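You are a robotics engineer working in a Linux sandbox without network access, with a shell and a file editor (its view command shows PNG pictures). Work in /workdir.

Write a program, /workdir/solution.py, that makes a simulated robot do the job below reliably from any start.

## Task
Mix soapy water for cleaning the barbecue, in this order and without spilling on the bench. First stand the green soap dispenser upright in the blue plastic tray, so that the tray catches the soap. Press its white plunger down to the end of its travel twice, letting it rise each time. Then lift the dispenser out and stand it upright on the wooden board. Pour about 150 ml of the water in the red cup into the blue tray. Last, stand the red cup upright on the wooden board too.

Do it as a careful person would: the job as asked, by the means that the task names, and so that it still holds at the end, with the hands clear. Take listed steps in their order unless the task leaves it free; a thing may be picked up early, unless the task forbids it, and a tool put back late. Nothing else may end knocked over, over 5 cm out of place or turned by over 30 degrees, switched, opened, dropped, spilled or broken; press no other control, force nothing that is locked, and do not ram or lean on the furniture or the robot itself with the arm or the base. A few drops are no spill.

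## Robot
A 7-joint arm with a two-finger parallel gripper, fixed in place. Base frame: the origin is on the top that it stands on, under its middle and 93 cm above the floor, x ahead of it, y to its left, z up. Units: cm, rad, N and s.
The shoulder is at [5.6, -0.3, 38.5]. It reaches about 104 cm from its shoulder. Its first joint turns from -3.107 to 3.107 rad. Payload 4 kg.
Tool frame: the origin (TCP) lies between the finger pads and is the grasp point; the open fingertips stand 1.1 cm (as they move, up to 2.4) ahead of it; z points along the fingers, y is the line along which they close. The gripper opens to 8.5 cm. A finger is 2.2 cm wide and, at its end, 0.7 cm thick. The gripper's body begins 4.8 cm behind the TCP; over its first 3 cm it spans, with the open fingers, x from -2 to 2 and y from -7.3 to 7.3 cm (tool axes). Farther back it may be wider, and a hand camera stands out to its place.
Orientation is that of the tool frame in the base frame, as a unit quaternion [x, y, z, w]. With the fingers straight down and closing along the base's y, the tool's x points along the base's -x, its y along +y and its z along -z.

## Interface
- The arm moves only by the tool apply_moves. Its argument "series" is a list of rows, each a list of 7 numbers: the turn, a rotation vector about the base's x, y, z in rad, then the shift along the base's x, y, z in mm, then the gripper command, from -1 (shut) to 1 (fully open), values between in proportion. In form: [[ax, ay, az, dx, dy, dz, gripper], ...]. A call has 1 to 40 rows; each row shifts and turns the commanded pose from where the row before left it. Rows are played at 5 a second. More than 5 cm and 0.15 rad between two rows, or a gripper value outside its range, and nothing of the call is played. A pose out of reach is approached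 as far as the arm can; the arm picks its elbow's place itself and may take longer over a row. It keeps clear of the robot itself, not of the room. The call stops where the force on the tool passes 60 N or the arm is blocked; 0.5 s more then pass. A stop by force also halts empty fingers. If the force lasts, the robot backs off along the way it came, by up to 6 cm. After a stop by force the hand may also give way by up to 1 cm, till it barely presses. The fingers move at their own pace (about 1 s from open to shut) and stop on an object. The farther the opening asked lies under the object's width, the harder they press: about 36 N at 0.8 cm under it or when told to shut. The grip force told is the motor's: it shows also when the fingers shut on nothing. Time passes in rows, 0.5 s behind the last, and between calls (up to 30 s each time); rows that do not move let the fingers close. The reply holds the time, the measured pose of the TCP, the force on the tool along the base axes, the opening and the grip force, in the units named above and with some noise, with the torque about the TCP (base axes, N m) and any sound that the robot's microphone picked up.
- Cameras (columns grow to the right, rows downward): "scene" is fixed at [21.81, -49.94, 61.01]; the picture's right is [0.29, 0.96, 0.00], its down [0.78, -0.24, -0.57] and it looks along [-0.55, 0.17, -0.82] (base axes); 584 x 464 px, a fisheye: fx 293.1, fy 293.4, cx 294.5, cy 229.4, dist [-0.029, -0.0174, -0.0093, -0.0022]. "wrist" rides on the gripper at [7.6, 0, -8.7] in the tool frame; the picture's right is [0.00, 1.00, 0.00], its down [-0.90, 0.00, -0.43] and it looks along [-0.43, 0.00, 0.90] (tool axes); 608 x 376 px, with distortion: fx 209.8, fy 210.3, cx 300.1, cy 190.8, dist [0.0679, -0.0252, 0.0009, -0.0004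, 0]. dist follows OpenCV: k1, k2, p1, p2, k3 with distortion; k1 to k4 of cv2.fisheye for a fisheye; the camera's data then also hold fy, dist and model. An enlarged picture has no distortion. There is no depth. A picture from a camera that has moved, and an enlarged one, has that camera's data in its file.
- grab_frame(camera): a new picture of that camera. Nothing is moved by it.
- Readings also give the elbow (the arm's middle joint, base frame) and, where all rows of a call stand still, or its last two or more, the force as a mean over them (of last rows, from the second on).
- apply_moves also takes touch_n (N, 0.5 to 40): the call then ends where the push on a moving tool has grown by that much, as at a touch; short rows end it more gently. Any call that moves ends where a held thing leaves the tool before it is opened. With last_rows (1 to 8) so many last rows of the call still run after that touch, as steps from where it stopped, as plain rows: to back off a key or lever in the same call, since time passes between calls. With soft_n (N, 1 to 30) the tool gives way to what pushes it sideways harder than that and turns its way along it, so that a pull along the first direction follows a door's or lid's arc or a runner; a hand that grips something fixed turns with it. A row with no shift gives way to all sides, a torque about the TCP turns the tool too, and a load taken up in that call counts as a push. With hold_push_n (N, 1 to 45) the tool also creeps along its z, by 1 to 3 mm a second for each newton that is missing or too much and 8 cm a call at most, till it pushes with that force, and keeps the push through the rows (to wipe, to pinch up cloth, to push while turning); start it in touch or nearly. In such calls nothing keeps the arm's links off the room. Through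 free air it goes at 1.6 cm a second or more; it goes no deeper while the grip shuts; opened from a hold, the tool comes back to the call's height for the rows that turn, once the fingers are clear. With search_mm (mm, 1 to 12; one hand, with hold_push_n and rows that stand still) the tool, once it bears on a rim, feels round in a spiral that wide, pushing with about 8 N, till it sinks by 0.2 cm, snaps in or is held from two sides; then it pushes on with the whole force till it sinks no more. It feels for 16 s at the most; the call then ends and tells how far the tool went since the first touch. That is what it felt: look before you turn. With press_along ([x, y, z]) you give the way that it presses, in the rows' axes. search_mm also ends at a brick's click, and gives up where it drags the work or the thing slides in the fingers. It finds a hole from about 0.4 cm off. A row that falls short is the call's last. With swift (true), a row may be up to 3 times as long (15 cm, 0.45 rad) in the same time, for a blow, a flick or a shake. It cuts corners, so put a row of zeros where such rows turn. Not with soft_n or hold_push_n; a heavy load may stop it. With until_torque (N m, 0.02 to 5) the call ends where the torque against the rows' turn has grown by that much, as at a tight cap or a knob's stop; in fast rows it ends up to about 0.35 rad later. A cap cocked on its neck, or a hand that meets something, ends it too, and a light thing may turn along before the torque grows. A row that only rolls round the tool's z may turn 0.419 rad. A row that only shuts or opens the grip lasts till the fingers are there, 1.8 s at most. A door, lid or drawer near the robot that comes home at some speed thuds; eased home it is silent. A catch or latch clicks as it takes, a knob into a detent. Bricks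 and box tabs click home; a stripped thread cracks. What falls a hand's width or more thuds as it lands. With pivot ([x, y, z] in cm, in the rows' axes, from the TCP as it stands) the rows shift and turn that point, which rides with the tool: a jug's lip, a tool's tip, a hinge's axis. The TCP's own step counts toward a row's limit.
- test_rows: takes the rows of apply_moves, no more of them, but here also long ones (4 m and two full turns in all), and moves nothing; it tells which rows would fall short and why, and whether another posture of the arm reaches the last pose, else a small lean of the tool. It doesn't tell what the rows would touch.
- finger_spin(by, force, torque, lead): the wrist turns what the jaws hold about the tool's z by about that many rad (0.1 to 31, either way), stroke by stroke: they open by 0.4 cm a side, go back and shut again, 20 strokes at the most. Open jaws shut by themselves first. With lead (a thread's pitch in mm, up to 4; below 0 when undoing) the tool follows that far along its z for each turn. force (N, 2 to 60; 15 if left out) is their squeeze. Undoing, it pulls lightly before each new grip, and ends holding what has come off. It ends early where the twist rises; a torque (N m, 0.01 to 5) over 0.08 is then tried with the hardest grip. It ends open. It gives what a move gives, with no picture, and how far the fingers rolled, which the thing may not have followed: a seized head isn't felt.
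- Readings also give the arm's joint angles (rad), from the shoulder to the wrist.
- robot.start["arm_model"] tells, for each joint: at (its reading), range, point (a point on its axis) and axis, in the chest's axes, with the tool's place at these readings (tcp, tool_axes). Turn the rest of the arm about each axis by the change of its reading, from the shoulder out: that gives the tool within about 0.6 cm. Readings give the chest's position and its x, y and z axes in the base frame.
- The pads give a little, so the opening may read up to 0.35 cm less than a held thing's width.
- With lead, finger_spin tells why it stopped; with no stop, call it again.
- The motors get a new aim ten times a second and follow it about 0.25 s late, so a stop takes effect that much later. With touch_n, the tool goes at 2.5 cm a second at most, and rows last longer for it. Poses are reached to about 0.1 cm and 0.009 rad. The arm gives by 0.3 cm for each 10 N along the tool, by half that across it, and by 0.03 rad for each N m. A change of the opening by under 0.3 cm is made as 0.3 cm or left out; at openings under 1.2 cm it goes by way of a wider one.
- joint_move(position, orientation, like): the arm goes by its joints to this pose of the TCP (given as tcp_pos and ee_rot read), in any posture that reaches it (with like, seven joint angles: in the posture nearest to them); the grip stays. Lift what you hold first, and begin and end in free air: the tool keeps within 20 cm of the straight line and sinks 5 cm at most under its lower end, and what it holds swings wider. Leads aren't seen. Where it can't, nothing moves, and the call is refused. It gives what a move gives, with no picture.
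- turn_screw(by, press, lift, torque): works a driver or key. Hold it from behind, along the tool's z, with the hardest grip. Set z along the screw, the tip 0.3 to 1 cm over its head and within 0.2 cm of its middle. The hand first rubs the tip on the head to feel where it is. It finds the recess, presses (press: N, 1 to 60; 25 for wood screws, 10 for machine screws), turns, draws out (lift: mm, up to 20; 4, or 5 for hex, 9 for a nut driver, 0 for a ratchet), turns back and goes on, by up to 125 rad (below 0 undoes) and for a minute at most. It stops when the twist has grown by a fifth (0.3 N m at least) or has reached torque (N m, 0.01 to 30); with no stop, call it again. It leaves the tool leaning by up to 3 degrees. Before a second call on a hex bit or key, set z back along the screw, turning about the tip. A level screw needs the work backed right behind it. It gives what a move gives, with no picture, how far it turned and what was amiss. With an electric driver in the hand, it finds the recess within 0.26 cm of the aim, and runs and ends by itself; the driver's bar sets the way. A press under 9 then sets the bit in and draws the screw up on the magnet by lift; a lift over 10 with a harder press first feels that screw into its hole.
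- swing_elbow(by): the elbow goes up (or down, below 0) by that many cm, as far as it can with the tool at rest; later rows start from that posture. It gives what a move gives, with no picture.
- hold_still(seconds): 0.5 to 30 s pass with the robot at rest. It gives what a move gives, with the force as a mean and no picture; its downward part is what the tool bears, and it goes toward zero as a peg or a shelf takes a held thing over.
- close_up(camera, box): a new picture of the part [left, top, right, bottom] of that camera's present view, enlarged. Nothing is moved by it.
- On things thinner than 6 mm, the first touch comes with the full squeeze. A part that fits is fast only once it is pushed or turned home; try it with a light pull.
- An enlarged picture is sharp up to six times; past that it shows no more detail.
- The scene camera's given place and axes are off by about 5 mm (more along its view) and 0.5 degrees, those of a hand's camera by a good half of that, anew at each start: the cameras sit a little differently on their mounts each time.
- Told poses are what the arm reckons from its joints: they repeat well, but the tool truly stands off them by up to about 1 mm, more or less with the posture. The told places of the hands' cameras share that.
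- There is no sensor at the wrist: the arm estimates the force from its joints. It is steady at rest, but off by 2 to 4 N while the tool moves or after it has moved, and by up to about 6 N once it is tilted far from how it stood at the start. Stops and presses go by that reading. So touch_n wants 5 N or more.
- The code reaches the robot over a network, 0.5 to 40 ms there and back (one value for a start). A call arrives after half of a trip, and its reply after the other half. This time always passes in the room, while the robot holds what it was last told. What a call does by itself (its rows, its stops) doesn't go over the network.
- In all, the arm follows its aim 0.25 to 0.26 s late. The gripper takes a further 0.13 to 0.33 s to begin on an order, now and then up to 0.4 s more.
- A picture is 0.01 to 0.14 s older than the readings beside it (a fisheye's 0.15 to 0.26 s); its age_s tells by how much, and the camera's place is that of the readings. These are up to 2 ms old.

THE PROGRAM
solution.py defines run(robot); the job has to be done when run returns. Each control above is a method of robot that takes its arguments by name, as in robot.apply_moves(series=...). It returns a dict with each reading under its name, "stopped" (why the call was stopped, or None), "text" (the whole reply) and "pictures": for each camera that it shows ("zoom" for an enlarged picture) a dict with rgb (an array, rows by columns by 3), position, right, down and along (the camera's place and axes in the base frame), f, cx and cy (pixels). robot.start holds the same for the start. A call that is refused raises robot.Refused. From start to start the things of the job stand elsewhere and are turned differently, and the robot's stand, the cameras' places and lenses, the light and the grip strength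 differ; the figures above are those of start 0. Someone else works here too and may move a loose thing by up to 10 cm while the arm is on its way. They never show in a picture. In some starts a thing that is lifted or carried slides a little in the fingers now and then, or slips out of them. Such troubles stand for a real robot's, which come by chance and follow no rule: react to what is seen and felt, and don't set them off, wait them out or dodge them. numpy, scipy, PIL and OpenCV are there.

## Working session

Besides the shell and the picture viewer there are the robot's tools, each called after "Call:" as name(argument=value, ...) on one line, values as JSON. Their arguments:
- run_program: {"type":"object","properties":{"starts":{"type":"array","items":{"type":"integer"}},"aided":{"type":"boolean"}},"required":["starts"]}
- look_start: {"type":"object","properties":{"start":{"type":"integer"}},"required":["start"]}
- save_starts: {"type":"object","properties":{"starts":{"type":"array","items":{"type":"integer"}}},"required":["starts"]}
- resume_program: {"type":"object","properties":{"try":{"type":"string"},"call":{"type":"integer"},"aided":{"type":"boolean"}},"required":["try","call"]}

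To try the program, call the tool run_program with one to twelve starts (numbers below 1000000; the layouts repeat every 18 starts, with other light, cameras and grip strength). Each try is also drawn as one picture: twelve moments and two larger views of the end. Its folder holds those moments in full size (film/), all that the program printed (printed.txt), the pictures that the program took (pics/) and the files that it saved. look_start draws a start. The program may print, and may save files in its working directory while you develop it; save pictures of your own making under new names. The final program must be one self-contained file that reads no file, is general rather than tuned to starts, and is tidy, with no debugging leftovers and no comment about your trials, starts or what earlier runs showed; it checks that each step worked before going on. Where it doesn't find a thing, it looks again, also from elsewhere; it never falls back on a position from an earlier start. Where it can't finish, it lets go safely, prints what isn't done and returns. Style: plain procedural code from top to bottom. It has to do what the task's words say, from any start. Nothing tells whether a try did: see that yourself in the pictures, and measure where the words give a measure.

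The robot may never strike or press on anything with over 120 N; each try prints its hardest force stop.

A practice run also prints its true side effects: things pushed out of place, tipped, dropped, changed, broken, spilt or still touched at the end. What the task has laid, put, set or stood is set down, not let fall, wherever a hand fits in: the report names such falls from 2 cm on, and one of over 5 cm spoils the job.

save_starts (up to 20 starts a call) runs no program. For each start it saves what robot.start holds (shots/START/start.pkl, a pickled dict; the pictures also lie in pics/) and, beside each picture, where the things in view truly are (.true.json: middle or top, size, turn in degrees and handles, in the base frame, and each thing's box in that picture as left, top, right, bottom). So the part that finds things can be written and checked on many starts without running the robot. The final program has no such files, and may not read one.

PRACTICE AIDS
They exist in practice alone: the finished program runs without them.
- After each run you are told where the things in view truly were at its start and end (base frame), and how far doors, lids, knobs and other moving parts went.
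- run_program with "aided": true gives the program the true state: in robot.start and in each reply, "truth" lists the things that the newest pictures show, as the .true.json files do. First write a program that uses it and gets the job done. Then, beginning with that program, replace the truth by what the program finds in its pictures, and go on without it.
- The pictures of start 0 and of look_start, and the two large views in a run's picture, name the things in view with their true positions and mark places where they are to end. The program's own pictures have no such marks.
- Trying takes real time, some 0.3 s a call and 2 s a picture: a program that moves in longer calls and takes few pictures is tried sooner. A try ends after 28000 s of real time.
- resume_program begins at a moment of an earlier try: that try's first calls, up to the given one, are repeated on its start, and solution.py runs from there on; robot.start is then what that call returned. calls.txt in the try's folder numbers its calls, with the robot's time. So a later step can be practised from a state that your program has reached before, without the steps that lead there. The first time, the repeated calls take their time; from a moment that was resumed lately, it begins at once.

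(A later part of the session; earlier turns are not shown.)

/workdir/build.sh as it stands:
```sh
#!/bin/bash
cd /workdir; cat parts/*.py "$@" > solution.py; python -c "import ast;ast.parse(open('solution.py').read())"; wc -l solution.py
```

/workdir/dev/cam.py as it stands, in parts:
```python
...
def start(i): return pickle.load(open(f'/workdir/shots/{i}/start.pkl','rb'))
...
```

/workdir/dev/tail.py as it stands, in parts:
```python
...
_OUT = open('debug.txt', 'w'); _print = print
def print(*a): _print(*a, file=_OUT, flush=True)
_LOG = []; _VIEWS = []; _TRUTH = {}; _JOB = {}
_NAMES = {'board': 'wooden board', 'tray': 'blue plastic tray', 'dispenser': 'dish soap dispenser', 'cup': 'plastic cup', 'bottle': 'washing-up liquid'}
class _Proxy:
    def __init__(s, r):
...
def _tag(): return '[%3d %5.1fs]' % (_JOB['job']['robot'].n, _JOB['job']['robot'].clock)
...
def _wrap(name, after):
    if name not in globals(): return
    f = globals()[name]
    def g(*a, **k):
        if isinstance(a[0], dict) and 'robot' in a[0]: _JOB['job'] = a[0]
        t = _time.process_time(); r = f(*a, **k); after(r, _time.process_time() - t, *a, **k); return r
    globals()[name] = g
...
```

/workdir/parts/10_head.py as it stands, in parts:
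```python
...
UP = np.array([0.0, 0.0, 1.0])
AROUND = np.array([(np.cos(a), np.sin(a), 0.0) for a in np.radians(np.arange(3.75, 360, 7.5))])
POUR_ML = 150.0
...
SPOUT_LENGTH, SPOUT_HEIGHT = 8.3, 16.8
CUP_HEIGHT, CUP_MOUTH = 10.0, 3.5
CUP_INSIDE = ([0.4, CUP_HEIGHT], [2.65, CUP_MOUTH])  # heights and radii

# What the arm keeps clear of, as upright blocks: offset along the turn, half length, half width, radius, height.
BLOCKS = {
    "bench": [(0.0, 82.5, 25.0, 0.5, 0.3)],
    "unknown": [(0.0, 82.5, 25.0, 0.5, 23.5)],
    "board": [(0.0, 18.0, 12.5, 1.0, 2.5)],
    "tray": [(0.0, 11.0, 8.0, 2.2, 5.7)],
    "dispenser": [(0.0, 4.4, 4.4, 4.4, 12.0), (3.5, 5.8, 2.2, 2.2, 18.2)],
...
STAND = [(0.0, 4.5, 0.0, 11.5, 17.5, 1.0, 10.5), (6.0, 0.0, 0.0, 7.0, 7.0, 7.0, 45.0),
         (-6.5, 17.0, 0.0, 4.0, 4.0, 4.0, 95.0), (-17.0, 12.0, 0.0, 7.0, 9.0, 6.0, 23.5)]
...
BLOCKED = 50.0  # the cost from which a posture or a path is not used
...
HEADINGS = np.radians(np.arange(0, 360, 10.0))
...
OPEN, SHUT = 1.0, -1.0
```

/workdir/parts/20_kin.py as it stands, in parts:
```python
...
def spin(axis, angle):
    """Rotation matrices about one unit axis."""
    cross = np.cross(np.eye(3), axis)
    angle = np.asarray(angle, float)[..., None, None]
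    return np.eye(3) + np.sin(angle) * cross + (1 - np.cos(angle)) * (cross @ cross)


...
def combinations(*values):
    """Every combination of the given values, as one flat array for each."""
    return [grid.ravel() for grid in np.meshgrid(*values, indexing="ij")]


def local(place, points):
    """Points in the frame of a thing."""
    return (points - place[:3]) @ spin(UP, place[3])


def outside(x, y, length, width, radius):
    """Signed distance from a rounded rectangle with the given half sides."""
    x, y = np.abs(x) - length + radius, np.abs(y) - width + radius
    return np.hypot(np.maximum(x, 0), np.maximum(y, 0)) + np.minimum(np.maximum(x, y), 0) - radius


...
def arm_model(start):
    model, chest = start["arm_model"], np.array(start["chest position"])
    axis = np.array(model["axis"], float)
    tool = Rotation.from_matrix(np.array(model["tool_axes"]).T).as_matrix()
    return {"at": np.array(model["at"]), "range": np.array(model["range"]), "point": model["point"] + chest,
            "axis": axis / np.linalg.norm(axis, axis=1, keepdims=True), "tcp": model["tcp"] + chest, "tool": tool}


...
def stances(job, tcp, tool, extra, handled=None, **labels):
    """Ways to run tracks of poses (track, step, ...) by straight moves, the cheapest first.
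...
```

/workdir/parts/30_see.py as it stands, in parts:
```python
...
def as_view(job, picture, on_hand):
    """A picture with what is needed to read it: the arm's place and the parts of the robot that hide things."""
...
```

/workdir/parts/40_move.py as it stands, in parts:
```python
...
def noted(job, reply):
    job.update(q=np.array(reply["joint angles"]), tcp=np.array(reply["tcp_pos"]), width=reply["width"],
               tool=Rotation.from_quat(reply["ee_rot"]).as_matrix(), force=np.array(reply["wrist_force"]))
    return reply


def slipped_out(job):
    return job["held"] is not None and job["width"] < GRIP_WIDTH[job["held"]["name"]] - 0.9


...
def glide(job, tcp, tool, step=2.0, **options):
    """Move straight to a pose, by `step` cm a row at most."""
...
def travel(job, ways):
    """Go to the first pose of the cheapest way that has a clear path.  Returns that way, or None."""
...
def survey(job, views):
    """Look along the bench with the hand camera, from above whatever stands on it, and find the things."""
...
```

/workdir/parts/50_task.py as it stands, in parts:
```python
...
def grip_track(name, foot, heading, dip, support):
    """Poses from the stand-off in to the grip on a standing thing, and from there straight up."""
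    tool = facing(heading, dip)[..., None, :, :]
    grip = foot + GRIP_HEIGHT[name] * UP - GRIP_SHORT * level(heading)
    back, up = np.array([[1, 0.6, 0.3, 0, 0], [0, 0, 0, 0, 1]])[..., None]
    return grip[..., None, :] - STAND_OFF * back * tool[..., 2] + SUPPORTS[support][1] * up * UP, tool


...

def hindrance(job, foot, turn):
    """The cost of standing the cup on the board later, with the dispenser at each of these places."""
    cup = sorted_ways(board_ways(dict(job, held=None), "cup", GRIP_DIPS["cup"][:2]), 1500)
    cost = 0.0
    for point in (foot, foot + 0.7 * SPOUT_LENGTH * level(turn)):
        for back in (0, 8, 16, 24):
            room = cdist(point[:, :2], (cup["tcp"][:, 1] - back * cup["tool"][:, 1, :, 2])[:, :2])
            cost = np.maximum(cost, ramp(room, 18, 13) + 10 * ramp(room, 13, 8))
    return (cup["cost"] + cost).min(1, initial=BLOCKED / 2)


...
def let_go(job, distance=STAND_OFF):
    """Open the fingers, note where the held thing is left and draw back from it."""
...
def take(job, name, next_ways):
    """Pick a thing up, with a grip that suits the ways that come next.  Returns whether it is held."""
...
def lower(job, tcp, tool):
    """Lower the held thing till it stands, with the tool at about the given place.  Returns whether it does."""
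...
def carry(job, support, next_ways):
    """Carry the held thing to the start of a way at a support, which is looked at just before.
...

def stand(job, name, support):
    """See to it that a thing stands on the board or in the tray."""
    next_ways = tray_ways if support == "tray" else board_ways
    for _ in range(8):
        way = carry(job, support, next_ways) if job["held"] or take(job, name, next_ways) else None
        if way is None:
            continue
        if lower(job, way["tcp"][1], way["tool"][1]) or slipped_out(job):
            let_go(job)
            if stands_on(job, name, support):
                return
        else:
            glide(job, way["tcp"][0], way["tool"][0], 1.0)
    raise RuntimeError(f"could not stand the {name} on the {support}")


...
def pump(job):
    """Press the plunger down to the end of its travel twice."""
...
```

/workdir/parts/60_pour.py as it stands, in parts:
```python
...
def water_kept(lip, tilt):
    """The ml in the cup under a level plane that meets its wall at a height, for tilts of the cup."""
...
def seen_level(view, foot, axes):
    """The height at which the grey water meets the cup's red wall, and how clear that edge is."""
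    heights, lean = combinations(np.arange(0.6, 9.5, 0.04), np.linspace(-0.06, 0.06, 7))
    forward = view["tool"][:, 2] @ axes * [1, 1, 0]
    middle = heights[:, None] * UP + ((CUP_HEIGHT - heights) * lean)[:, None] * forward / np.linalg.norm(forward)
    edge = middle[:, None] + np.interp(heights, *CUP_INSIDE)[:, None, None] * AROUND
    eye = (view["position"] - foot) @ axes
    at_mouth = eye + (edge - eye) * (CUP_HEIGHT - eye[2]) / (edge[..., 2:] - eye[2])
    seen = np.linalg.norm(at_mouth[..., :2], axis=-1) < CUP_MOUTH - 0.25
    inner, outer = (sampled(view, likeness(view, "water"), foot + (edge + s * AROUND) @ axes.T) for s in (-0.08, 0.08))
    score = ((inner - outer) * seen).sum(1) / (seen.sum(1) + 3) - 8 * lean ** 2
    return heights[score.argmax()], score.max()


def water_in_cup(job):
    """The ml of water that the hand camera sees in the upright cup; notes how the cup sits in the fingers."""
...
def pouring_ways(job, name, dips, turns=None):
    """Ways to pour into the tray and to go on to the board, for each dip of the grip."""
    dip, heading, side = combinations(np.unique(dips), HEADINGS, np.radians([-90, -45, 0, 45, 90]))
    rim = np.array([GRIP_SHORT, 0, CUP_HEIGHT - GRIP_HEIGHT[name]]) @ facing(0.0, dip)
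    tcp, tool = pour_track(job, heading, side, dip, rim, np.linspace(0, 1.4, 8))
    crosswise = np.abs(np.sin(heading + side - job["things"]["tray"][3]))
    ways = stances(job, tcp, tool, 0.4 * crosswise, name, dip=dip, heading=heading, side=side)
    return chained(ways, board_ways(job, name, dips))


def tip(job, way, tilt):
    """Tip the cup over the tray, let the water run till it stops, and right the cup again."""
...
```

Call:
run_program(starts=[200,201,202,203,204,205,206,207], aided=true)

```text
start 200: the program ran to its end; ended at 100 s after 65 calls; force stops 0; side effects: spilled 137 ml or g; beaker is still touched; something was spilt; picture: runs/019_start200/film.png
truly, at the start (base frame, cm): dish soap dispenser middle [28.8, -34.6, 6.6], turned -128.0 degrees; blue plastic tray middle [49.1, -39.0, 2.8], turned 62.0 degrees; dish soap pump middle [27.8, -33.8, 16.5], slid to -0.0 (shut 0.0, open 1.3); wooden board middle [72.8, -65.4, 1.1], turned -51.0 degrees; plastic cup middle [27.2, -13.0, 5.0], turned 14.0 degrees
truly, at the end (base frame, cm): dish soap dispenser middle [28.8, -34.6, 6.6], turned -128.0 degrees; blue plastic tray middle [49.1, -39.0, 2.8], turned 62.0 degrees; dish soap pump middle [27.8, -33.8, 16.5], slid to -0.0 (shut 0.0, open 1.3); wooden board middle [72.8, -65.4, 1.1], turned -51.0 degrees; plastic cup middle [77.4, -62.7, 14.0], turned -176.0 degrees; top bench drawer middle [79.3, -77.7, -19.9], slid to 0.0 (shut 0.0, open 33.0)
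truly, parts that move: dish soap pump slides from 0 (shut) to 13 (open) mm: -0 at the start, -0 to -0 on the way, -0 at the end; top bench drawer slides from 0 (shut) to 330 (open) mm: 0 at the start, 0 to 0 on the way, 0 at the end
dip 38 side -90 v0 192.79669172916962 191.99155324487072 tilt 70 model keeps 47.3 seen 64.75200212669365

start 201: the program ran to its end; ended at 88 s after 59 calls; force stops 0; side effects: beaker is still touched; picture: runs/019_start201/film.png
truly, at the start (base frame, cm): dish soap dispenser middle [32.7, 12.1, 6.6], turned 105.0 degrees; blue plastic tray middle [58.2, 8.8, 2.8], turned -153.0 degrees; dish soap pump middle [33.9, 12.4, 16.5], slid to -0.0 (shut 0.0, open 1.3); wooden board middle [102.3, 8.3, 1.1], turned -78.0 degrees; plastic cup middle [15.0, 31.7, 5.0], turned -56.0 degrees
truly, at the end (base frame, cm): dish soap dispenser middle [32.7, 12.1, 6.6], turned 105.0 degrees; blue plastic tray middle [58.2, 8.8, 2.8], turned -153.0 degrees; dish soap pump middle [33.9, 12.4, 16.5], slid to -0.0 (shut 0.0, open 1.3); wooden board middle [102.3, 8.3, 1.1], turned -78.0 degrees; plastic cup middle [57.1, 3.2, 13.3], turned -151.0 degrees
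truly, parts that move: dish soap pump slides from 0 (shut) to 13 (open) mm: -0 at the start, -0 to -0 on the way, -0 at the end
ay, tilt); v2 = water_in_cup(job)
    ~~~^^^^^^^^^^^^^^^^
  File "solution.py", line 1141, in tip
    tcp, tool = pour_track(job, way["heading"], way["side"], held["dip"], rim, np.linspace(0, tilt, 36))
                                ~~~^^^^^^^^^^^
TypeError: 'NoneType' object is not subscriptable

start 202: the program ran to its end; ended at 126 s after 74 calls; force stops 0; side effects: spilled 176 ml or g; beaker is still touched; something was spilt; picture: runs/019_start202/film.png
truly, at the start (base frame, cm): dish soap dispenser middle [24.2, 18.8, 6.6], turned -44.0 degrees; blue plastic tray middle [28.1, 53.3, 2.8], turned -38.0 degrees; dish soap pump middle [23.3, 17.9, 16.5], slid to -0.0 (shut 0.0, open 1.3); wooden board middle [57.6, 72.7, 1.1], turned -88.0 degrees; plastic cup middle [20.0, 40.0, 5.0], turned -8.0 degrees
truly, at the end (base frame, cm): dish soap dispenser middle [24.2, 18.8, 6.6], turned -44.0 degrees; blue plastic tray middle [28.1, 53.3, 2.8], turned -38.0 degrees; dish soap pump middle [23.3, 17.9, 16.5], slid to -0.0 (shut 0.0, open 1.3); wooden board middle [57.6, 72.7, 1.1], turned -88.0 degrees; plastic cup middle [53.0, 75.6, 14.2], turned 70.0 degrees
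truly, parts that move: dish soap pump slides from 0 (shut) to 13 (open) mm: -0 at the start, -0 to -0 on the way, -0 at the end
dip 38 side -90 v0 188.78148668715576 188.78148668715576 tilt 80 model keeps 9.2 seen 19.043147565900995

start 203: the program ran to its end; ended at 89 s after 58 calls; force stops 0; side effects: spilled 160 ml or g; beaker is still touched; something was spilt; picture: runs/019_start203/film.png
truly, at the start (base frame, cm): dish soap dispenser middle [46.4, 30.5, 6.6], turned -164.0 degrees; blue plastic tray middle [25.5, 46.9, 2.8], turned 128.0 degrees; dish soap pump middle [46.0, 31.7, 16.5], slid to -0.0 (shut 0.0, open 1.3); wooden board middle [54.4, 69.1, 1.1], turned 94.0 degrees; plastic cup middle [4.9, 45.9, 5.0], turned 34.0 degrees
truly, at the end (base frame, cm): dish soap dispenser middle [46.4, 30.5, 6.6], turned -164.0 degrees; blue plastic tray middle [25.5, 46.9, 2.8], turned 128.0 degrees; dish soap pump middle [46.0, 31.7, 16.5], slid to -0.0 (shut 0.0, open 1.3); wooden board middle [54.4, 69.1, 1.1], turned 94.0 degrees; plastic cup middle [58.2, 65.9, 14.0], turned -46.0 degrees
truly, parts that move: dish soap pump slides from 0 (shut) to 13 (open) mm: -0 at the start, -0 to -0 on the way, -0 at the end
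dip 38 side 45 v0 194.41011970211568 194.41011970211568 tilt 75 model keeps 26.0 seen 40.340464270831205

start 204: the program ran to its end; ended at 98 s after 61 calls; force stops 0; side effects: spilled 81 ml or g; beaker is still touched; something was spilt; picture: runs/019_start204/film.png
truly, at the start (base frame, cm): dish soap dispenser middle [5.7, -24.3, 6.6], turned -68.0 degrees; blue plastic tray middle [8.9, -42.6, 2.8], turned 11.0 degrees; dish soap pump middle [4.6, -24.8, 16.5], slid to -0.0 (shut 0.0, open 1.3); wooden board middle [11.0, -84.4, 1.1], turned -150.0 degrees; plastic cup middle [33.7, 1.1, 5.0], turned -74.0 degrees
truly, at the end (base frame, cm): dish soap dispenser middle [5.7, -24.3, 6.6], turned -68.0 degrees; blue plastic tray middle [8.9, -42.6, 2.8], turned 11.0 degrees; dish soap pump middle [4.6, -24.8, 16.5], slid to -0.0 (shut 0.0, open 1.3); wooden board middle [11.0, -84.4, 1.1], turned -150.0 degrees; plastic cup middle [6.0, -84.8, 13.9], turned 159.0 degrees
truly, parts that move: dish soap pump slides from 0 (shut) to 13 (open) mm: -0 at the start, -0 to -0 on the way, -0 at the end
dip 30 side 45 v0 187.9815884708086 188.78148668715576 tilt 60 model keeps 99.3 seen 111.06982667907285

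start 205: the program ran to its end; ended at 125 s after 81 calls; force stops 0; side effects: spilled 197 ml or g; beaker is still touched; something was spilt; picture: runs/019_start205/film.png
truly, at the start (base frame, cm): dish soap dispenser middle [1.9, 49.2, 6.6], turned 119.0 degrees; blue plastic tray middle [28.1, 13.7, 2.8], turned 132.0 degrees; dish soap pump middle [3.0, 49.8, 16.5], slid to -0.0 (shut 0.0, open 1.3); wooden board middle [17.3, -35.9, 1.1], turned 167.0 degrees; plastic cup middle [21.1, 44.0, 5.0], turned -91.0 degrees
truly, at the end (base frame, cm): dish soap dispenser middle [1.9, 49.2, 6.6], turned 119.0 degrees; blue plastic tray middle [28.1, 13.7, 2.8], turned 132.0 degrees; dish soap pump middle [3.0, 49.8, 16.5], slid to -0.0 (shut 0.0, open 1.3); wooden board middle [17.3, -35.9, 1.1], turned 167.0 degrees; plastic cup middle [21.2, -33.4, 14.1], turned 109.0 degrees
truly, parts that move: dish soap pump slides from 0 (shut) to 13 (open) mm: -0 at the start, -0 to -0 on the way, -0 at the end
dip 38 side 0 v0 196.83814943777114 196.83814943777114 tilt 100 model keeps 0.0 seen 13.494167546151399

start 206: the program ran to its end; ended at 143 s after 87 calls; force stops 0; side effects: spilled 84 ml or g; beaker is still touched; something was spilt; picture: runs/019_start206/film.png
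truly, at the start (base frame, cm): dish soap dispenser middle [26.9, 21.1, 6.6], turned 90.0 degrees; blue plastic tray middle [45.9, 25.1, 2.8], turned 134.0 degrees; dish soap pump middle [28.1, 21.1, 16.5], slid to -0.0 (shut 0.0, open 1.3); wooden board middle [84.1, 22.6, 1.1], turned 34.0 degrees; plastic cup middle [23.9, 32.3, 5.0], turned -36.0 degrees
truly, at the end (base frame, cm): dish soap dispenser middle [26.9, 21.1, 6.6], turned 90.0 degrees; blue plastic tray middle [45.9, 25.1, 2.8], turned 134.0 degrees; dish soap pump middle [28.1, 21.1, 16.5], slid to -0.0 (shut 0.0, open 1.3); wooden board middle [84.1, 22.6, 1.1], turned 34.0 degrees; plastic cup middle [86.1, 18.3, 14.6], turned -170.0 degrees
truly, parts that move: dish soap pump slides from 0 (shut) to 13 (open) mm: -0 at the start, -0 to -0 on the way, -0 at the end
dip 38 side 45 v0 192.79669172916962 192.79669172916962 tilt 60 model keeps 99.3 seen 109.68124234138294

start 207: the program ran to its end; ended at 137 s after 89 calls; force stops 0; side effects: spilled 192 ml or g; beaker is still touched; something was spilt; picture: runs/019_start207/film.png
truly, at the start (base frame, cm): dish soap dispenser middle [0.6, 33.3, 6.6], turned 52.0 degrees; blue plastic tray middle [28.0, 19.1, 2.8], turned -100.0 degrees; dish soap pump middle [1.6, 32.5, 16.5], slid to -0.0 (shut 0.0, open 1.3); wooden board middle [21.2, -37.8, 1.1], turned 70.0 degrees; plastic cup middle [14.9, 49.5, 5.0], turned 111.0 degrees
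truly, at the end (base frame, cm): dish soap dispenser middle [0.6, 33.3, 6.6], turned 52.0 degrees; blue plastic tray middle [28.0, 19.1, 2.8], turned -100.0 degrees; dish soap pump middle [1.6, 32.5, 16.5], slid to -0.0 (shut 0.0, open 1.3); wooden board middle [21.2, -37.8, 1.1], turned 70.0 degrees; plastic cup middle [24.6, -33.9, 14.1], turned -155.0 degrees
truly, parts that move: dish soap pump slides from 0 (shut) to 13 (open) mm: -0 at the start, -0 to -0 on the way, -0 at the end
dip 38 side 0 v0 191.99155324487072 196.83814943777114 tilt 100 model keeps 0.0 seen 26.958857952368906
```

```bash
cd /workdir && python - <<'E'
p='parts/10_head.py'; s=open(p).read()
s=s.replace("CUP_HEIGHT, CUP_MOUTH = 10.0, 3.5\nCUP_INSIDE = ([0.4, CUP_HEIGHT], [2.65, CUP_MOUTH])  # heights and radii\n",
"CUP_HEIGHT, CUP_MOUTH = 10.0, 3.56\nCUP_INSIDE = ([0.4, CUP_HEIGHT], [2.71, CUP_MOUTH])  # heights and radii\nOVER_THE_LIP = 12.0  # ml that stand higher than the lip when the flow stops\nMOST_TILT = 1.45\n")
open(p,'w').write(s)
p='parts/60_pour.py'; s=open(p).read()
s=s.replace("np.interp(heights, *CUP_INSIDE)[:, None, None] * AROUND","(np.interp(heights, *CUP_INSIDE) - 0.06)[:, None, None] * AROUND")
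s=s.replace("< CUP_MOUTH - 0.25","< CUP_MOUTH - 0.3").replace("np.linspace(0, 1.4, 8)","np.linspace(0, MOST_TILT, 8)")
s+='''

def pour(job):
    """Pour from the cup into the tray, measuring by the water's level before and after."""
    tilts, full = np.linspace(MOST_TILT, 0, 150), None
    for _ in range(6):
        way = carry(job, "tray", pouring_ways) if job["held"] or take(job, "cup", pouring_ways) else None
        tilt, surplus = 0.0, OVER_THE_LIP
        for _ in range(4):
            left = water_in_cup(job) if way and not slipped_out(job) else None
            if left is None:
                break
            full = full or left
            if full - left > POUR_ML - 12:
                print(f"Poured about {full - left:.0f} of {full:.0f} ml.")
                return
            if tilt:
                surplus = min(left - water_kept(CUP_HEIGHT, tilt), surplus + 20)
            tilt = np.interp(full - POUR_ML - surplus, water_kept(CUP_HEIGHT, tilts), tilts)
            tip(job, way, tilt)
    raise RuntimeError("could not measure out the water")
'''
open(p,'w').write(s)
p='parts/50_task.py'; s=open(p).read()
s=s.replace('''def hindrance(''','''def bench_ways(job):
    """Ways to stand the held thing on a free part of the bench."""
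    things, held = job["things"], job["held"]
    x, y, heading = combinations(np.arange(-75, 76, 6.0), [-14.0, -7.0, 0.0, 7.0, 14.0], HEADINGS[::3])
    foot = things["bench"][:3] + np.column_stack([x, y, 0 * x]) @ spin(UP, things["bench"][3]).T
    extra = 0.03 * np.linalg.norm(foot - job["tcp"], axis=1)
    extra += BLOCKED * (outside(foot[:, 0] - STAND[0][0], foot[:, 1] - STAND[0][1], *STAND[0][3:6]) < 6)
    for name in set(things) - {"bench"}:
        extra += BLOCKED * (outside(*local(things[name], foot)[:, :2].T, *BLOCKS[name][0][1:4]) < 6)
    tcp, tool = grip_track(held["name"], foot, heading, held["dip"] + 0 * x, "bench")
    return stances(job, tcp[:, ::-1], tool, extra, held["name"])


def hindrance(''')
s=s.replace('''def stand(job, name, support):''','''def put_down(job):
    """Stand a held thing on a free part of the bench, or failing that right below, and let go of it."""
    if job["held"] and not slipped_out(job):
        way = travel(job, bench_ways(job))
        if way is None or not lower(job, way["tcp"][1], way["tool"][1]):
            glide(job, job["tcp"] * [1, 1, 0] + 5 * UP, job["tool"], 0.4, touch_n=8)
    if job["held"]:
        let_go(job)


def stand(job, name, support):''')
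open(p,'w').write(s)
E
cat > parts/90_run.py <<'E'


# ---------------------------------------------------------------- the job

def run(robot):
    job = {"robot": robot, "arm": arm_model(robot.start), "things": {}, "held": None, "grip": OPEN,
           "camera_shift": np.zeros(3), "dice": np.random.default_rng(0)}
    noted(job, robot.start)
    pictures = robot.start["pictures"]
    to_do = ["stand the dispenser in the tray", "press its plunger twice", "stand the dispenser on the board",
             "pour the water into the tray", "stand the cup on the board"]
    try:
        survey(job, [as_view(job, pictures["scene"], False), as_view(job, pictures["wrist"], True)])
        stand(job, "dispenser", "tray")
        to_do.pop(0)
        pump(job)
        to_do.pop(0)
        stand(job, "dispenser", "board")
        to_do.pop(0)
        pour(job)
        to_do.pop(0)
        stand(job, "cup", "board")
        print("All steps are done.")
    except (RuntimeError, robot.Refused) as trouble:
        put_down(job)
        print(f"Stopped: {trouble}. Not done: {'; '.join(to_do)}.")
E
python - <<'E'
p='/workdir/dev/tail.py'; s=open(p).read()
s=s.replace("def print(*a): _print(*a, file=_OUT, flush=True)","def print(*a):\n    _print(*a, file=_OUT, flush=True)\n    if str(a[0])[:4] in ('Pour', 'All ', 'Stop'): _print(*a)\n    if str(a[0]) == '  STOPPED': _print('stop', a[1], str(a[3])[:40])")
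s=s.replace("#EXTRA","""_wrap('seen_level', lambda r, t, *a: print('   level %.2f clarity %.2f' % r, '%.0f ml' % water_kept(r[0], 0.0)))
_wrap('seen_rim', lambda r, t, v, foot, axes: print('   rim', r[0] - foot, 'q%.2f' % r[1]))
_wrap('tip', lambda r, t, job, way, tilt: print(_tag(), 'tip %.1f' % np.degrees(tilt)))
#EXTRA""")
open(p,'w').write(s)
E
./build.sh dev/tail.py
```

```text
1295 solution.py
```

Call:
run_program(starts=[3,4,5,6,7,8,9,10,11,12,13,14], aided=true)

```text
start 3: the program ran to its end; ended at 288 s after 185 calls; force stops 0; side effects: none; picture: runs/020_start3/film.png
truly, at the start (base frame, cm): dish soap dispenser middle [32.7, 12.1, 6.6], turned 105.0 degrees; blue plastic tray middle [58.2, 8.8, 2.8], turned -153.0 degrees; dish soap pump middle [33.9, 12.4, 16.5], slid to -0.0 (shut 0.0, open 1.3); wooden board middle [102.3, 8.3, 1.1], turned -78.0 degrees; plastic cup middle [15.0, 31.7, 5.0], turned -56.0 degrees; washing-up liquid middle [5.0, 32.3, 11.3], turned 90.0 degrees
truly, at the end (base frame, cm): dish soap dispenser middle [94.5, 17.7, 8.8], turned -178.0 degrees; blue plastic tray middle [58.2, 8.8, 2.8], turned -153.0 degrees; dish soap pump middle [94.5, 18.9, 18.7], slid to -0.0 (shut 0.0, open 1.3); wooden board middle [102.3, 8.3, 1.1], turned -78.0 degrees; plastic cup middle [98.4, 2.0, 7.2], turned 154.0 degrees
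truly, parts that move: dish soap pump slides from 0 (shut) to 13 (open) mm: -0 at the start, -0 to 13 on the way, -0 at the end; top bench drawer slides from 0 (shut) to 330 (open) mm: 0 at the start, 0 to 0 on the way, 0 at the end
Poured about 148 of 201 ml.
All steps are done.

start 4: the program ran to its end; ended at 286 s after 186 calls; force stops 0; side effects: none; picture: runs/020_start4/film.png
truly, at the start (base frame, cm): dish soap dispenser middle [24.2, 18.8, 6.6], turned -44.0 degrees; blue plastic tray middle [28.1, 53.3, 2.8], turned -38.0 degrees; dish soap pump middle [23.3, 17.9, 16.5], slid to -0.0 (shut 0.0, open 1.3); wooden board middle [57.6, 72.7, 1.1], turned -88.0 degrees; plastic cup middle [20.0, 40.0, 5.0], turned -8.0 degrees
truly, at the end (base frame, cm): dish soap dispenser middle [57.4, 61.8, 8.8], turned 65.0 degrees; blue plastic tray middle [28.1, 53.4, 2.8], turned -38.0 degrees; dish soap pump middle [58.5, 61.3, 18.7], slid to -0.0 (shut 0.0, open 1.3); wooden board middle [57.6, 72.7, 1.1], turned -88.0 degrees; plastic cup middle [51.4, 78.0, 7.2], turned -139.0 degrees
truly, parts that move: dish soap pump slides from 0 (shut) to 13 (open) mm: -0 at the start, -0 to 13 on the way, -0 at the end; top bench drawer slides from 0 (shut) to 330 (open) mm: 0 at the start, 0 to 0 on the way, 0 at the end
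Poured about 163 of 208 ml.
All steps are done.

start 5: the program ran to its end; ended at 204 s after 150 calls; force stops 0; side effects: soap bottle tipped; blue tray was pushed out of place; picture: runs/020_start5/film.png
truly, at the start (base frame, cm): dish soap dispenser middle [46.4, 30.5, 6.6], turned -164.0 degrees; blue plastic tray middle [25.5, 46.9, 2.8], turned 128.0 degrees; dish soap pump middle [46.0, 31.7, 16.5], slid to -0.0 (shut 0.0, open 1.3); wooden board middle [54.4, 69.1, 1.1], turned 94.0 degrees; plastic cup middle [4.9, 45.9, 5.0], turned 33.0 degrees
truly, at the end (base frame, cm): dish soap dispenser middle [14.4, 32.9, 3.8], turned -180.0 degrees; blue plastic tray middle [41.8, 56.3, 2.8], turned 102.0 degrees; dish soap pump middle [13.1, 42.7, 3.2], slid to -0.0 (shut 0.0, open 1.3); wooden board middle [58.8, 70.3, 1.1], turned 102.0 degrees; plastic cup middle [4.9, 45.9, 5.0], turned 33.0 degrees
truly, parts that move: dish soap pump slides from 0 (shut) to 13 (open) mm: -0 at the start, -0 to -0 on the way, -0 at the end
stop 105 the held thing left the tool; the comman
Stopped: did not see the dispenser standing. Not done: stand the dispenser in the tray; press its plunger twice; stand the dispenser on the board; pour the water into the tray; stand the cup on the board.

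start 6: the program ran to its end; ended at 274 s after 187 calls; force stops 0; side effects: none; picture: runs/020_start6/film.png
truly, at the start (base frame, cm): dish soap dispenser middle [5.7, -24.3, 6.6], turned -68.0 degrees; blue plastic tray middle [8.9, -42.6, 2.8], turned 11.0 degrees; dish soap pump middle [4.6, -24.8, 16.5], slid to -0.0 (shut 0.0, open 1.3); wooden board middle [11.0, -84.4, 1.1], turned -150.0 degrees; plastic cup middle [33.7, 1.1, 5.0], turned -74.0 degrees
truly, at the end (base frame, cm): dish soap dispenser middle [21.0, -78.6, 8.8], turned -14.0 degrees; blue plastic tray middle [8.9, -42.6, 2.8], turned 11.0 degrees; dish soap pump middle [20.7, -79.8, 18.7], slid to -0.0 (shut 0.0, open 1.3); wooden board middle [11.0, -84.4, 1.1], turned -150.0 degrees; plastic cup middle [6.6, -87.3, 7.2], turned 144.0 degrees; top bench drawer middle [1.1, -71.0, -19.9], slid to 0.0 (shut 0.0, open 33.0)
truly, parts that move: dish soap pump slides from 0 (shut) to 13 (open) mm: -0 at the start, -0 to 13 on the way, -0 at the end; top bench drawer slides from 0 (shut) to 330 (open) mm: 0 at the start, 0 to 0 on the way, 0 at the end; left grill knob turns from 0 (shut) to 180 (open) degrees: 0 at the start, 0 to 0 on the way, 0 at the end
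Poured about 153 of 207 ml.
All steps are done.

start 7: the program ran to its end; ended at 434 s after 285 calls; force stops 0; side effects: none; picture: runs/020_start7/film.png
truly, at the start (base frame, cm): dish soap dispenser middle [1.9, 49.2, 6.6], turned 119.0 degrees; blue plastic tray middle [28.1, 13.7, 2.8], turned 132.0 degrees; dish soap pump middle [3.0, 49.8, 16.5], slid to -0.0 (shut 0.0, open 1.3); wooden board middle [17.3, -35.9, 1.1], turned 167.0 degrees; plastic cup middle [21.1, 44.0, 5.0], turned -91.0 degrees
truly, at the end (base frame, cm): dish soap dispenser middle [27.8, -38.4, 8.8], turned -119.0 degrees; blue plastic tray middle [28.1, 13.7, 2.8], turned 132.0 degrees; dish soap pump middle [26.7, -37.8, 18.7], slid to -0.0 (shut 0.0, open 1.3); wooden board middle [17.3, -35.9, 1.1], turned 167.0 degrees; plastic cup middle [7.9, -28.3, 7.2], turned 143.0 degrees
truly, parts that move: dish soap pump slides from 0 (shut) to 13 (open) mm: -0 at the start, -0 to 13 on the way, -0 at the end; left grill knob turns from 0 (shut) to 180 (open) degrees: 0 at the start, 0 to 0 on the way, 0 at the end
stop 120 the held thing left the tool; the comman
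stop 174 stopped in row 5: the held thing left th
Poured about 158 of 198 ml.
All steps are done.

start 8: the program ran to its end; ended at 269 s after 171 calls; force stops 0; side effects: none; picture: runs/020_start8/film.png
truly, at the start (base frame, cm): dish soap dispenser middle [26.9, 21.1, 6.6], turned 90.0 degrees; blue plastic tray middle [45.9, 25.1, 2.8], turned 134.0 degrees; dish soap pump middle [28.1, 21.1, 16.5], slid to -0.0 (shut 0.0, open 1.3); wooden board middle [84.1, 22.6, 1.1], turned 34.0 degrees; plastic cup middle [23.9, 32.3, 5.0], turned -36.0 degrees
truly, at the end (base frame, cm): dish soap dispenser middle [77.8, 11.5, 8.8], turned -4.0 degrees; blue plastic tray middle [45.9, 25.1, 2.8], turned 134.0 degrees; dish soap pump middle [77.7, 10.2, 18.7], slid to -0.0 (shut 0.0, open 1.3); wooden board middle [84.1, 22.6, 1.1], turned 34.0 degrees; plastic cup middle [81.2, 27.2, 7.2], turned -157.0 degrees
truly, parts that move: dish soap pump slides from 0 (shut) to 13 (open) mm: -0 at the start, -0 to 13 on the way, -0 at the end; top bench drawer slides from 0 (shut) to 330 (open) mm: 0 at the start, 0 to 0 on the way, 0 at the end
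Poured about 146 of 204 ml.
All steps are done.

start 9: the program ran to its end; ended at 357 s after 226 calls; force stops 0; side effects: none; picture: runs/020_start9/film.png
truly, at the start (base frame, cm): dish soap dispenser middle [0.6, 33.3, 6.6], turned 52.0 degrees; blue plastic tray middle [28.0, 19.1, 2.8], turned -100.0 degrees; dish soap pump middle [1.6, 32.5, 16.5], slid to -0.0 (shut 0.0, open 1.3); wooden board middle [21.2, -37.8, 1.1], turned 70.0 degrees; plastic cup middle [14.9, 49.5, 5.0], turned 111.0 degrees
truly, at the end (base frame, cm): dish soap dispenser middle [17.8, -47.8, 8.8], turned -70.0 degrees; blue plastic tray middle [28.0, 19.1, 2.8], turned -100.0 degrees; dish soap pump middle [16.6, -48.2, 18.7], slid to -0.0 (shut 0.0, open 1.3); wooden board middle [21.2, -37.8, 1.1], turned 70.0 degrees; plastic cup middle [24.8, -27.2, 7.2], turned -17.0 degrees
truly, parts that move: dish soap pump slides from 0 (shut) to 13 (open) mm: -0 at the start, -0 to 13 on the way, -0 at the end; top bench drawer slides from 0 (shut) to 330 (open) mm: 0 at the start, 0 to 0 on the way, 0 at the end
Poured about 145 of 197 ml.
All steps are done.

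start 10: the program ran to its end; ended at 302 s after 196 calls; force stops 0; side effects: none; picture: runs/020_start10/film.png
truly, at the start (base frame, cm): dish soap dispenser middle [47.9, 0.1, 6.6], turned 166.0 degrees; blue plastic tray middle [49.1, 24.6, 2.8], turned 89.0 degrees; dish soap pump middle [48.2, 1.3, 16.5], slid to -0.0 (shut 0.0, open 1.3); wooden board middle [82.8, 11.6, 1.1], turned 140.0 degrees; plastic cup middle [32.8, 29.9, 5.0], turned -69.0 degrees
truly, at the end (base frame, cm): dish soap dispenser middle [74.4, 18.4, 8.8], turned -97.0 degrees; blue plastic tray middle [49.1, 24.7, 2.8], turned 88.0 degrees; dish soap pump middle [73.2, 18.6, 18.7], slid to -0.0 (shut 0.0, open 1.3); wooden board middle [82.8, 11.6, 1.1], turned 140.0 degrees; plastic cup middle [87.4, 8.1, 7.2], turned -149.0 degrees
truly, parts that move: dish soap pump slides from 0 (shut) to 13 (open) mm: -0 at the start, -0 to 13 on the way, -0 at the end; top bench drawer slides from 0 (shut) to 330 (open) mm: 0 at the start, 0 to 0 on the way, 0 at the end
Poured about 148 of 204 ml.
All steps are done.

start 11: the program ran to its end; ended at 381 s after 242 calls; force stops 0; side effects: none; picture: runs/020_start11/film.png
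truly, at the start (base frame, cm): dish soap dispenser middle [23.1, -19.7, 6.6], turned 83.0 degrees; blue plastic tray middle [52.3, -19.0, 2.8], turned 168.0 degrees; dish soap pump middle [24.3, -19.9, 16.5], slid to -0.0 (shut 0.0, open 1.3); wooden board middle [73.5, -58.2, 1.1], turned -108.0 degrees; plastic cup middle [37.2, 6.4, 5.0], turned 88.0 degrees
truly, at the end (base frame, cm): dish soap dispenser middle [72.1, -46.0, 8.8], turned 17.0 degrees; blue plastic tray middle [52.3, -19.0, 2.8], turned 168.0 degrees; dish soap pump middle [72.4, -47.2, 18.7], slid to -0.0 (shut 0.0, open 1.3); wooden board middle [73.5, -58.2, 1.1], turned -108.0 degrees; plastic cup middle [50.6, -52.4, 5.0], turned -57.0 degrees
truly, parts that move: dish soap pump slides from 0 (shut) to 13 (open) mm: -0 at the start, -0 to 13 on the way, -0 at the end; top bench drawer slides from 0 (shut) to 330 (open) mm: 0 at the start, 0 to 0 on the way, 0 at the end
Poured about 147 of 196 ml.
Stopped: could not stand the cup on the board. Not done: stand the cup on the board.

start 12: the program ran to its end; ended at 331 s after 216 calls; force stops 0; side effects: none; picture: runs/020_start12/film.png
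truly, at the start (base frame, cm): dish soap dispenser middle [98.8, 14.6, 6.6], turned 11.0 degrees; blue plastic tray middle [68.8, 10.6, 2.8], turned -91.0 degrees; dish soap pump middle [99.0, 13.4, 16.5], slid to -0.0 (shut 0.0, open 1.3); wooden board middle [34.0, -3.0, 1.1], turned 56.0 degrees; plastic cup middle [104.2, -9.8, 5.0], turned -20.0 degrees
truly, at the end (base frame, cm): dish soap dispenser middle [27.9, -11.7, 8.8], turned -119.0 degrees; blue plastic tray middle [68.8, 10.6, 2.8], turned -91.0 degrees; dish soap pump middle [26.8, -11.1, 18.7], slid to -0.0 (shut 0.0, open 1.3); wooden board middle [34.0, -3.0, 1.1], turned 56.0 degrees; plastic cup middle [37.7, 1.2, 7.2], turned -80.0 degrees
truly, parts that move: dish soap pump slides from 0 (shut) to 13 (open) mm: -0 at the start, -0 to 13 on the way, -0 at the end; top bench drawer slides from 0 (shut) to 330 (open) mm: 0 at the start, 0 to 0 on the way, 0 at the end
Poured about 149 of 201 ml.
All steps are done.

start 13: the program ran to its end; ended at 310 s after 199 calls; force stops 0; side effects: blue tray was pushed out of place; picture: runs/020_start13/film.png
truly, at the start (base frame, cm): dish soap dispenser middle [95.8, 15.3, 6.6], turned 31.0 degrees; blue plastic tray middle [76.9, 3.9, 2.8], turned 127.0 degrees; dish soap pump middle [96.4, 14.2, 16.5], slid to -0.0 (shut 0.0, open 1.3); wooden board middle [31.0, -1.1, 1.1], turned 108.0 degrees; plastic cup middle [99.4, -7.2, 5.0], turned 27.0 degrees
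truly, at the end (base frame, cm): dish soap dispenser middle [34.8, -11.0, 8.8], turned -47.0 degrees; blue plastic tray middle [53.9, -7.2, 2.8], turned -171.0 degrees; dish soap pump middle [33.9, -11.8, 18.7], slid to -0.0 (shut 0.0, open 1.3); wooden board middle [29.1, -1.6, 1.1], turned 102.0 degrees; plastic cup middle [47.1, 16.0, 5.0], turned 147.0 degrees
truly, parts that move: dish soap pump slides from 0 (shut) to 13 (open) mm: -0 at the start, -0 to 13 on the way, -0 at the end; top bench drawer slides from 0 (shut) to 330 (open) mm: 0 at the start, 0 to 0 on the way, 0 at the end
Stopped: could not bring the cup to the tray. Not done: pour the water into the tray; stand the cup on the board.

start 14: the program ran to its end; ended at 322 s after 216 calls; force stops 0; side effects: none; picture: runs/020_start14/film.png
truly, at the start (base frame, cm): dish soap dispenser middle [20.2, 34.2, 6.6], turned -167.0 degrees; blue plastic tray middle [28.9, 13.7, 2.8], turned -175.0 degrees; dish soap pump middle [19.9, 35.4, 16.5], slid to -0.0 (shut 0.0, open 1.3); wooden board middle [3.2, -36.3, 1.1], turned 111.0 degrees; plastic cup middle [18.5, 45.7, 5.0], turned 62.0 degrees; washing-up liquid middle [25.0, 65.2, 11.3], turned 0.0 degrees
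truly, at the end (base frame, cm): dish soap dispenser middle [6.9, -46.7, 8.8], turned 57.0 degrees; blue plastic tray middle [28.9, 13.7, 2.8], turned -175.0 degrees; dish soap pump middle [7.9, -47.3, 18.7], slid to -0.0 (shut 0.0, open 1.3); wooden board middle [3.2, -36.3, 1.1], turned 111.0 degrees; plastic cup middle [0.8, -31.2, 7.2], turned -141.0 degrees
truly, parts that move: dish soap pump slides from 0 (shut) to 13 (open) mm: -0 at the start, -0 to 13 on the way, -0 at the end; left grill knob turns from 0 (shut) to 180 (open) degrees: 0 at the start, 0 to 0 on the way, 0 at the end
Poured about 146 of 201 ml.
All steps are done.
```

```bash
cd /workdir; cat > dev/dbg.sh <<'E'
#!/bin/bash
# usage: dbg.sh run from to
awk -v a=${2:-0} -v b=${3:-9999} '{ if (match($0,/^\[ *[0-9]+/)) { n=substr($0,2,RLENGTH-1)+0 } if (n>=a && n<=b) print }' /workdir/runs/$1/debug.txt | grep -vE "^\[[^]]*\] (carry|glimpse|stand|take) .*-> (True|\{|None)" | sed -E "s/ \[\] ->//; s/ [0-9.]+s$//; s/  +/ /g; s/'//g" | cut -c1-${4:-170}
E
chmod +x dev/dbg.sh; dev/dbg.sh 020_start5 10 125; echo; dev/dbg.sh 020_start11 175 215
```

```text
[ 10 13.7s] travel {cost: 0.97} tcp [46.1 40.62 36.9 ] w 8.53 q [ 0.56 0.52 -0.02 1.38 -0.44 1.11 1.33]
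 spout 108 clarity 0.45
[ 11 13.7s] find benc@(40.0,50.0) unkn@(40.0,50.0) tray(-0.22,-0.60,0) boar(-0.42,0.20,-1) disp(0.20,-0.49,2) cup(-0.32,-0.49)
[ 13 19.7s] travel {cost: 0.68} tcp [44.55 26.46 33.05] w 8.53 q [ 0.54 0.34 -0.01 1.71 -0.1 0.94 0.56]
[ 14 19.7s] look disp(-0.08,0.26,2) q0.92 s1.00 m0.8 
[ 16 21.0s] look disp(-0.08,0.26,2) q0.92 s1.00 m0.0 
 spout 106 clarity 1.15
[ 21 30.6s] travel {dip: 0.56, turn: -4.26, heading: 6.11, cost: 1.47} tcp [36.01 32.59 14.04] w 8.53 q [ 1.46 0.98 0.01 2.09 -1.68 -1.01 0.08]
[ 22 30.6s] look disp(0.65,0.04,0) q0.87 s1.00 m0.8 
[ 24 31.9s] look disp(0.65,0.04,0) q0.88 s1.00 m0.0 
[ 26 34.7s] look disp(0.44,0.09,0) q0.85 s1.00 m0.2 
[ 28 40.0s] close_in [dispenser] -> True tcp [46.48 30.57 7.62] w 7.4 q [ 1.27 1.16 0.13 2.01 -1.36 -0.9 -0.06]
[ 49 68.3s] travel {cost: 3.74} tcp [28.48 20.5 16.02] w 7.4 q [ 0.09 0.96 0.01 1.91 2.44 -1.22 -0.2 ]
[ 50 68.3s] look tray(-0.18,0.51,-0) q0.76 s0.85 m1.1 
[ 52 69.5s] look tray(-0.18,0.51,0) q0.77 s0.83 m0.0 
[ 58 79.0s] travel {dip: 0.56, turn: -4.26, cost: 1.56} tcp [24. 50.13 16.43] w 7.35 q [ 0.77 1.17 -0.03 1.19 2.33 -1.48 -0.68]
[ 60 80.3s] lower False tcp [24.13 50.25 16.3 ] w 7.35 q [ 0.77 1.17 -0.02 1.18 2.33 -1.48 -0.68]
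[ 67 89.2s] travel {cost: 3.38} tcp [24.37 28.46 15.98] w 7.35 q [ 0.36 0.96 0. 1.88 2.37 -1.22 -0.24]
[ 68 89.2s] look tray(0.19,0.31,-0) q0.82 s0.61 m9.9 
[ 70 90.5s] look tray(0.19,0.31,-0) q0.82 s0.61 m0.0 
[ 75 98.8s] travel {dip: 0.56, turn: -4.26, cost: 2.56} tcp [31.4 57.06 16.43] w 7.35 q [ 0.74 1.24 0.02 1. 2.15 -1.44 -0.87]
[ 78 102.9s] lower True tcp [31.77 57.27 11.04] w 7.35 q [ 0.74 1.33 0.03 0.97 2.13 -1.39 -0.81]
[ 80 107.0s] let_go None tcp [40.58 51.76 17.51] w 8.53 q [ 0.61 1.29 0.08 0.8 2.19 -1.62 -0.88]
[ 81 107.0s] look disp(-0.52,0.22,-10) q0.82 s1.00 m1.5 MOVED tray(-0.99,0.87,-0)
[ 83 108.3s] look disp(-0.52,0.22,-10) q0.91 s1.00 m0.0 
[ 84 110.4s] travel {cost: 0.82} tcp [47.7 49.28 26.73] w 8.53 q [ 0.84 0.95 0.45 0.95 2.34 -1.44 -1.26]
[ 85 110.4s] look tray(0.54,-0.46,0) q0.50 s1.00 m2.0 
[ 87 111.9s] look tray(0.51,-0.44,0) q0.48 s1.00 m0.0 
[ 87 111.9s] stands_on [dispenser, tray] -> False tcp [47.69 49.28 26.74] w 8.53 q [ 0.84 0.95 0.45 0.95 2.34 -1.44 -1.25]
[ 88 113.5s] travel {cost: 0.83} tcp [37.96 51.18 31.27] w 8.53 q [ 1. 0.81 0.44 1.08 2.4 -1.45 -1.22]
[ 89 113.5s] look disp(-0.22,0.01,-10) q0.57 s1.00 m0.4 
 spout 274 clarity 1.13
[ 90 116.2s] travel {dip: 0.56, turn: 2.34, heading: 2.44, cost: 2.3} tcp [38.4 50.99 13.95] w 8.53 q [ 0.58 1.24 0.02 1.09 2.15 -1.4 -0.78]
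[ 91 116.2s] look disp(-0.52,0.35,1) q0.90 s1.00 m0.5 
[ 93 119.1s] look disp(-0.43,0.26,1) q0.91 s1.00 m0.1 
[ 95 124.7s] close_in [dispenser] -> True tcp [30.33 57.7 7.71] w 7.45 q [ 0.72 1.33 -0.03 1.14 2.05 -1.2 -0.72]
[101 133.0s] travel {cost: 3.27} tcp [28.36 34.12 16.01] w 7.45 q [ 0.61 0.97 0.42 2.11 1.73 -1.37 -0.05]
[102 133.0s] look tray(-0.14,0.52,1) q0.87 s1.00 m1.2 
[104 134.3s] look tray(-0.14,0.52,1) q0.87 s1.00 m0.0 
 STOPPED 105 joint_move the held thing left the tool; the commanded pose is now the measured one clock: 136.7 | tcp_pos: [23.97, 33.52, 15.47] | ee_rot: [0.337, 0.805, 0.
[105 136.7s] travel None tcp [23.97 33.52 15.47] w 5.92 q [ 0.56 0.97 0.25 2.04 1.94 -1.27 -0.07]
[107 140.5s] let_go None tcp [28.78 28.6 19.66] w 8.53 q [ 0.45 0.89 0.32 1.95 2.12 -1.4 -0.16]
[113 151.4s] travel {cost: 0.71} tcp [20.68 31.2 33.07] w 8.53 q [ 1.09 0.08 -0.13 2.06 0.13 0.85 -0.59]
[114 151.4s] look disp(1.95,-2.08,178) q0.52 s1.00 m8.1 
[116 152.7s] look disp(2.01,-2.12,178) q0.49 s1.00 m0.1 
 spout 332 clarity 0.07
[122 164.0s] travel {cost: 2.14} tcp [29.52 15.11 22.9 ] w 8.53 q [ 0.18 0.76 0.42 2.03 2.37 -1.44 -0.07]
[123 164.0s] look disp(2.93,-0.97,-118) q0.43 s1.00 m1.5 
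[125 165.3s] look disp(2.97,-1.14,-118) q0.43 s1.00 m0.2 
 spout 76 clarity 0.02

[178 275.2s] travel {cost: 3.15} tcp [ 55.69 -62.45 16.06] w 6.57 q [-0.81 1.16 0.49 1.43 -2.25 0.86 2.26]
[179 275.2s] look boar(0.18,-0.13,0) q0.33 s0.69 m0.5 
[181 276.6s] look boar(0.22,-0.13,0) q0.34 s0.69 m0.0 
[182 280.1s] travel {dip: 0.52, cost: 0.98} tcp [ 66.47 -61.76 13.9 ] w 6.57 q [-0.7 1.27 0.46 1.17 -2.26 0.65 2.12]
[185 285.9s] lower False tcp [ 66.6 -61.8 8.44] w 6.57 q [-0.7 1.38 0.47 1.11 -2.36 0.66 2.18]
[188 290.5s] travel {cost: 3.11} tcp [ 55.14 -62.56 16.04] w 6.57 q [-0.83 1.15 0.47 1.44 -2.24 0.85 2.27]
[189 290.5s] look boar(0.28,-0.09,0) q0.35 s0.69 m0.1 
[190 293.2s] travel {dip: 0.52, cost: 1.0} tcp [ 66.64 -61.64 13.89] w 6.57 q [-0.7 1.26 0.44 1.17 -2.26 0.63 2.13]
[193 298.3s] lower False tcp [ 66.51 -61.72 8.26] w 6.57 q [-0.71 1.38 0.45 1.12 -2.37 0.67 2.21]
[196 302.6s] travel {cost: 3.27} tcp [ 55.31 -62.56 16. ] w 6.48 q [-0.82 1.15 0.48 1.44 -2.25 0.86 2.28]
[197 302.6s] look boar(0.15,-0.13,-0) q0.26 s0.69 m0.1 
[198 305.5s] travel {dip: 0.52, cost: 0.98} tcp [ 66.51 -61.71 13.93] w 6.48 q [-0.7 1.26 0.45 1.18 -2.26 0.64 2.13]
[201 310.6s] lower False tcp [ 66.41 -61.66 8.37] w 6.48 q [-0.71 1.38 0.46 1.12 -2.36 0.67 2.2 ]
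[204 315.5s] travel {cost: 3.25} tcp [ 55.14 -62.59 16.01] w 6.4 q [-0.82 1.15 0.48 1.44 -2.25 0.86 2.28]
[205 315.5s] look boar(0.15,-0.13,0) q0.26 s0.69 m0.0 
[206 318.3s] travel {dip: 0.52, cost: 0.98} tcp [ 66.44 -61.69 13.89] w 6.31 q [-0.7 1.26 0.45 1.18 -2.27 0.64 2.14]
[209 323.5s] lower False tcp [ 66.53 -61.78 8.38] w 6.31 q [-0.71 1.38 0.46 1.11 -2.35 0.67 2.19]
[212 327.8s] travel {cost: 3.25} tcp [ 55.2 -62.54 16.04] w 6.31 q [-0.82 1.15 0.47 1.44 -2.24 0.85 2.28]
[213 327.8s] look boar(0.15,-0.13,0) q0.26 s0.70 m0.0 
[214 330.6s] travel {dip: 0.52, cost: 0.98} tcp [ 66.44 -61.74 13.89] w 6.31 q [-0.7 1.26 0.45 1.18 -2.27 0.64 2.14]
```

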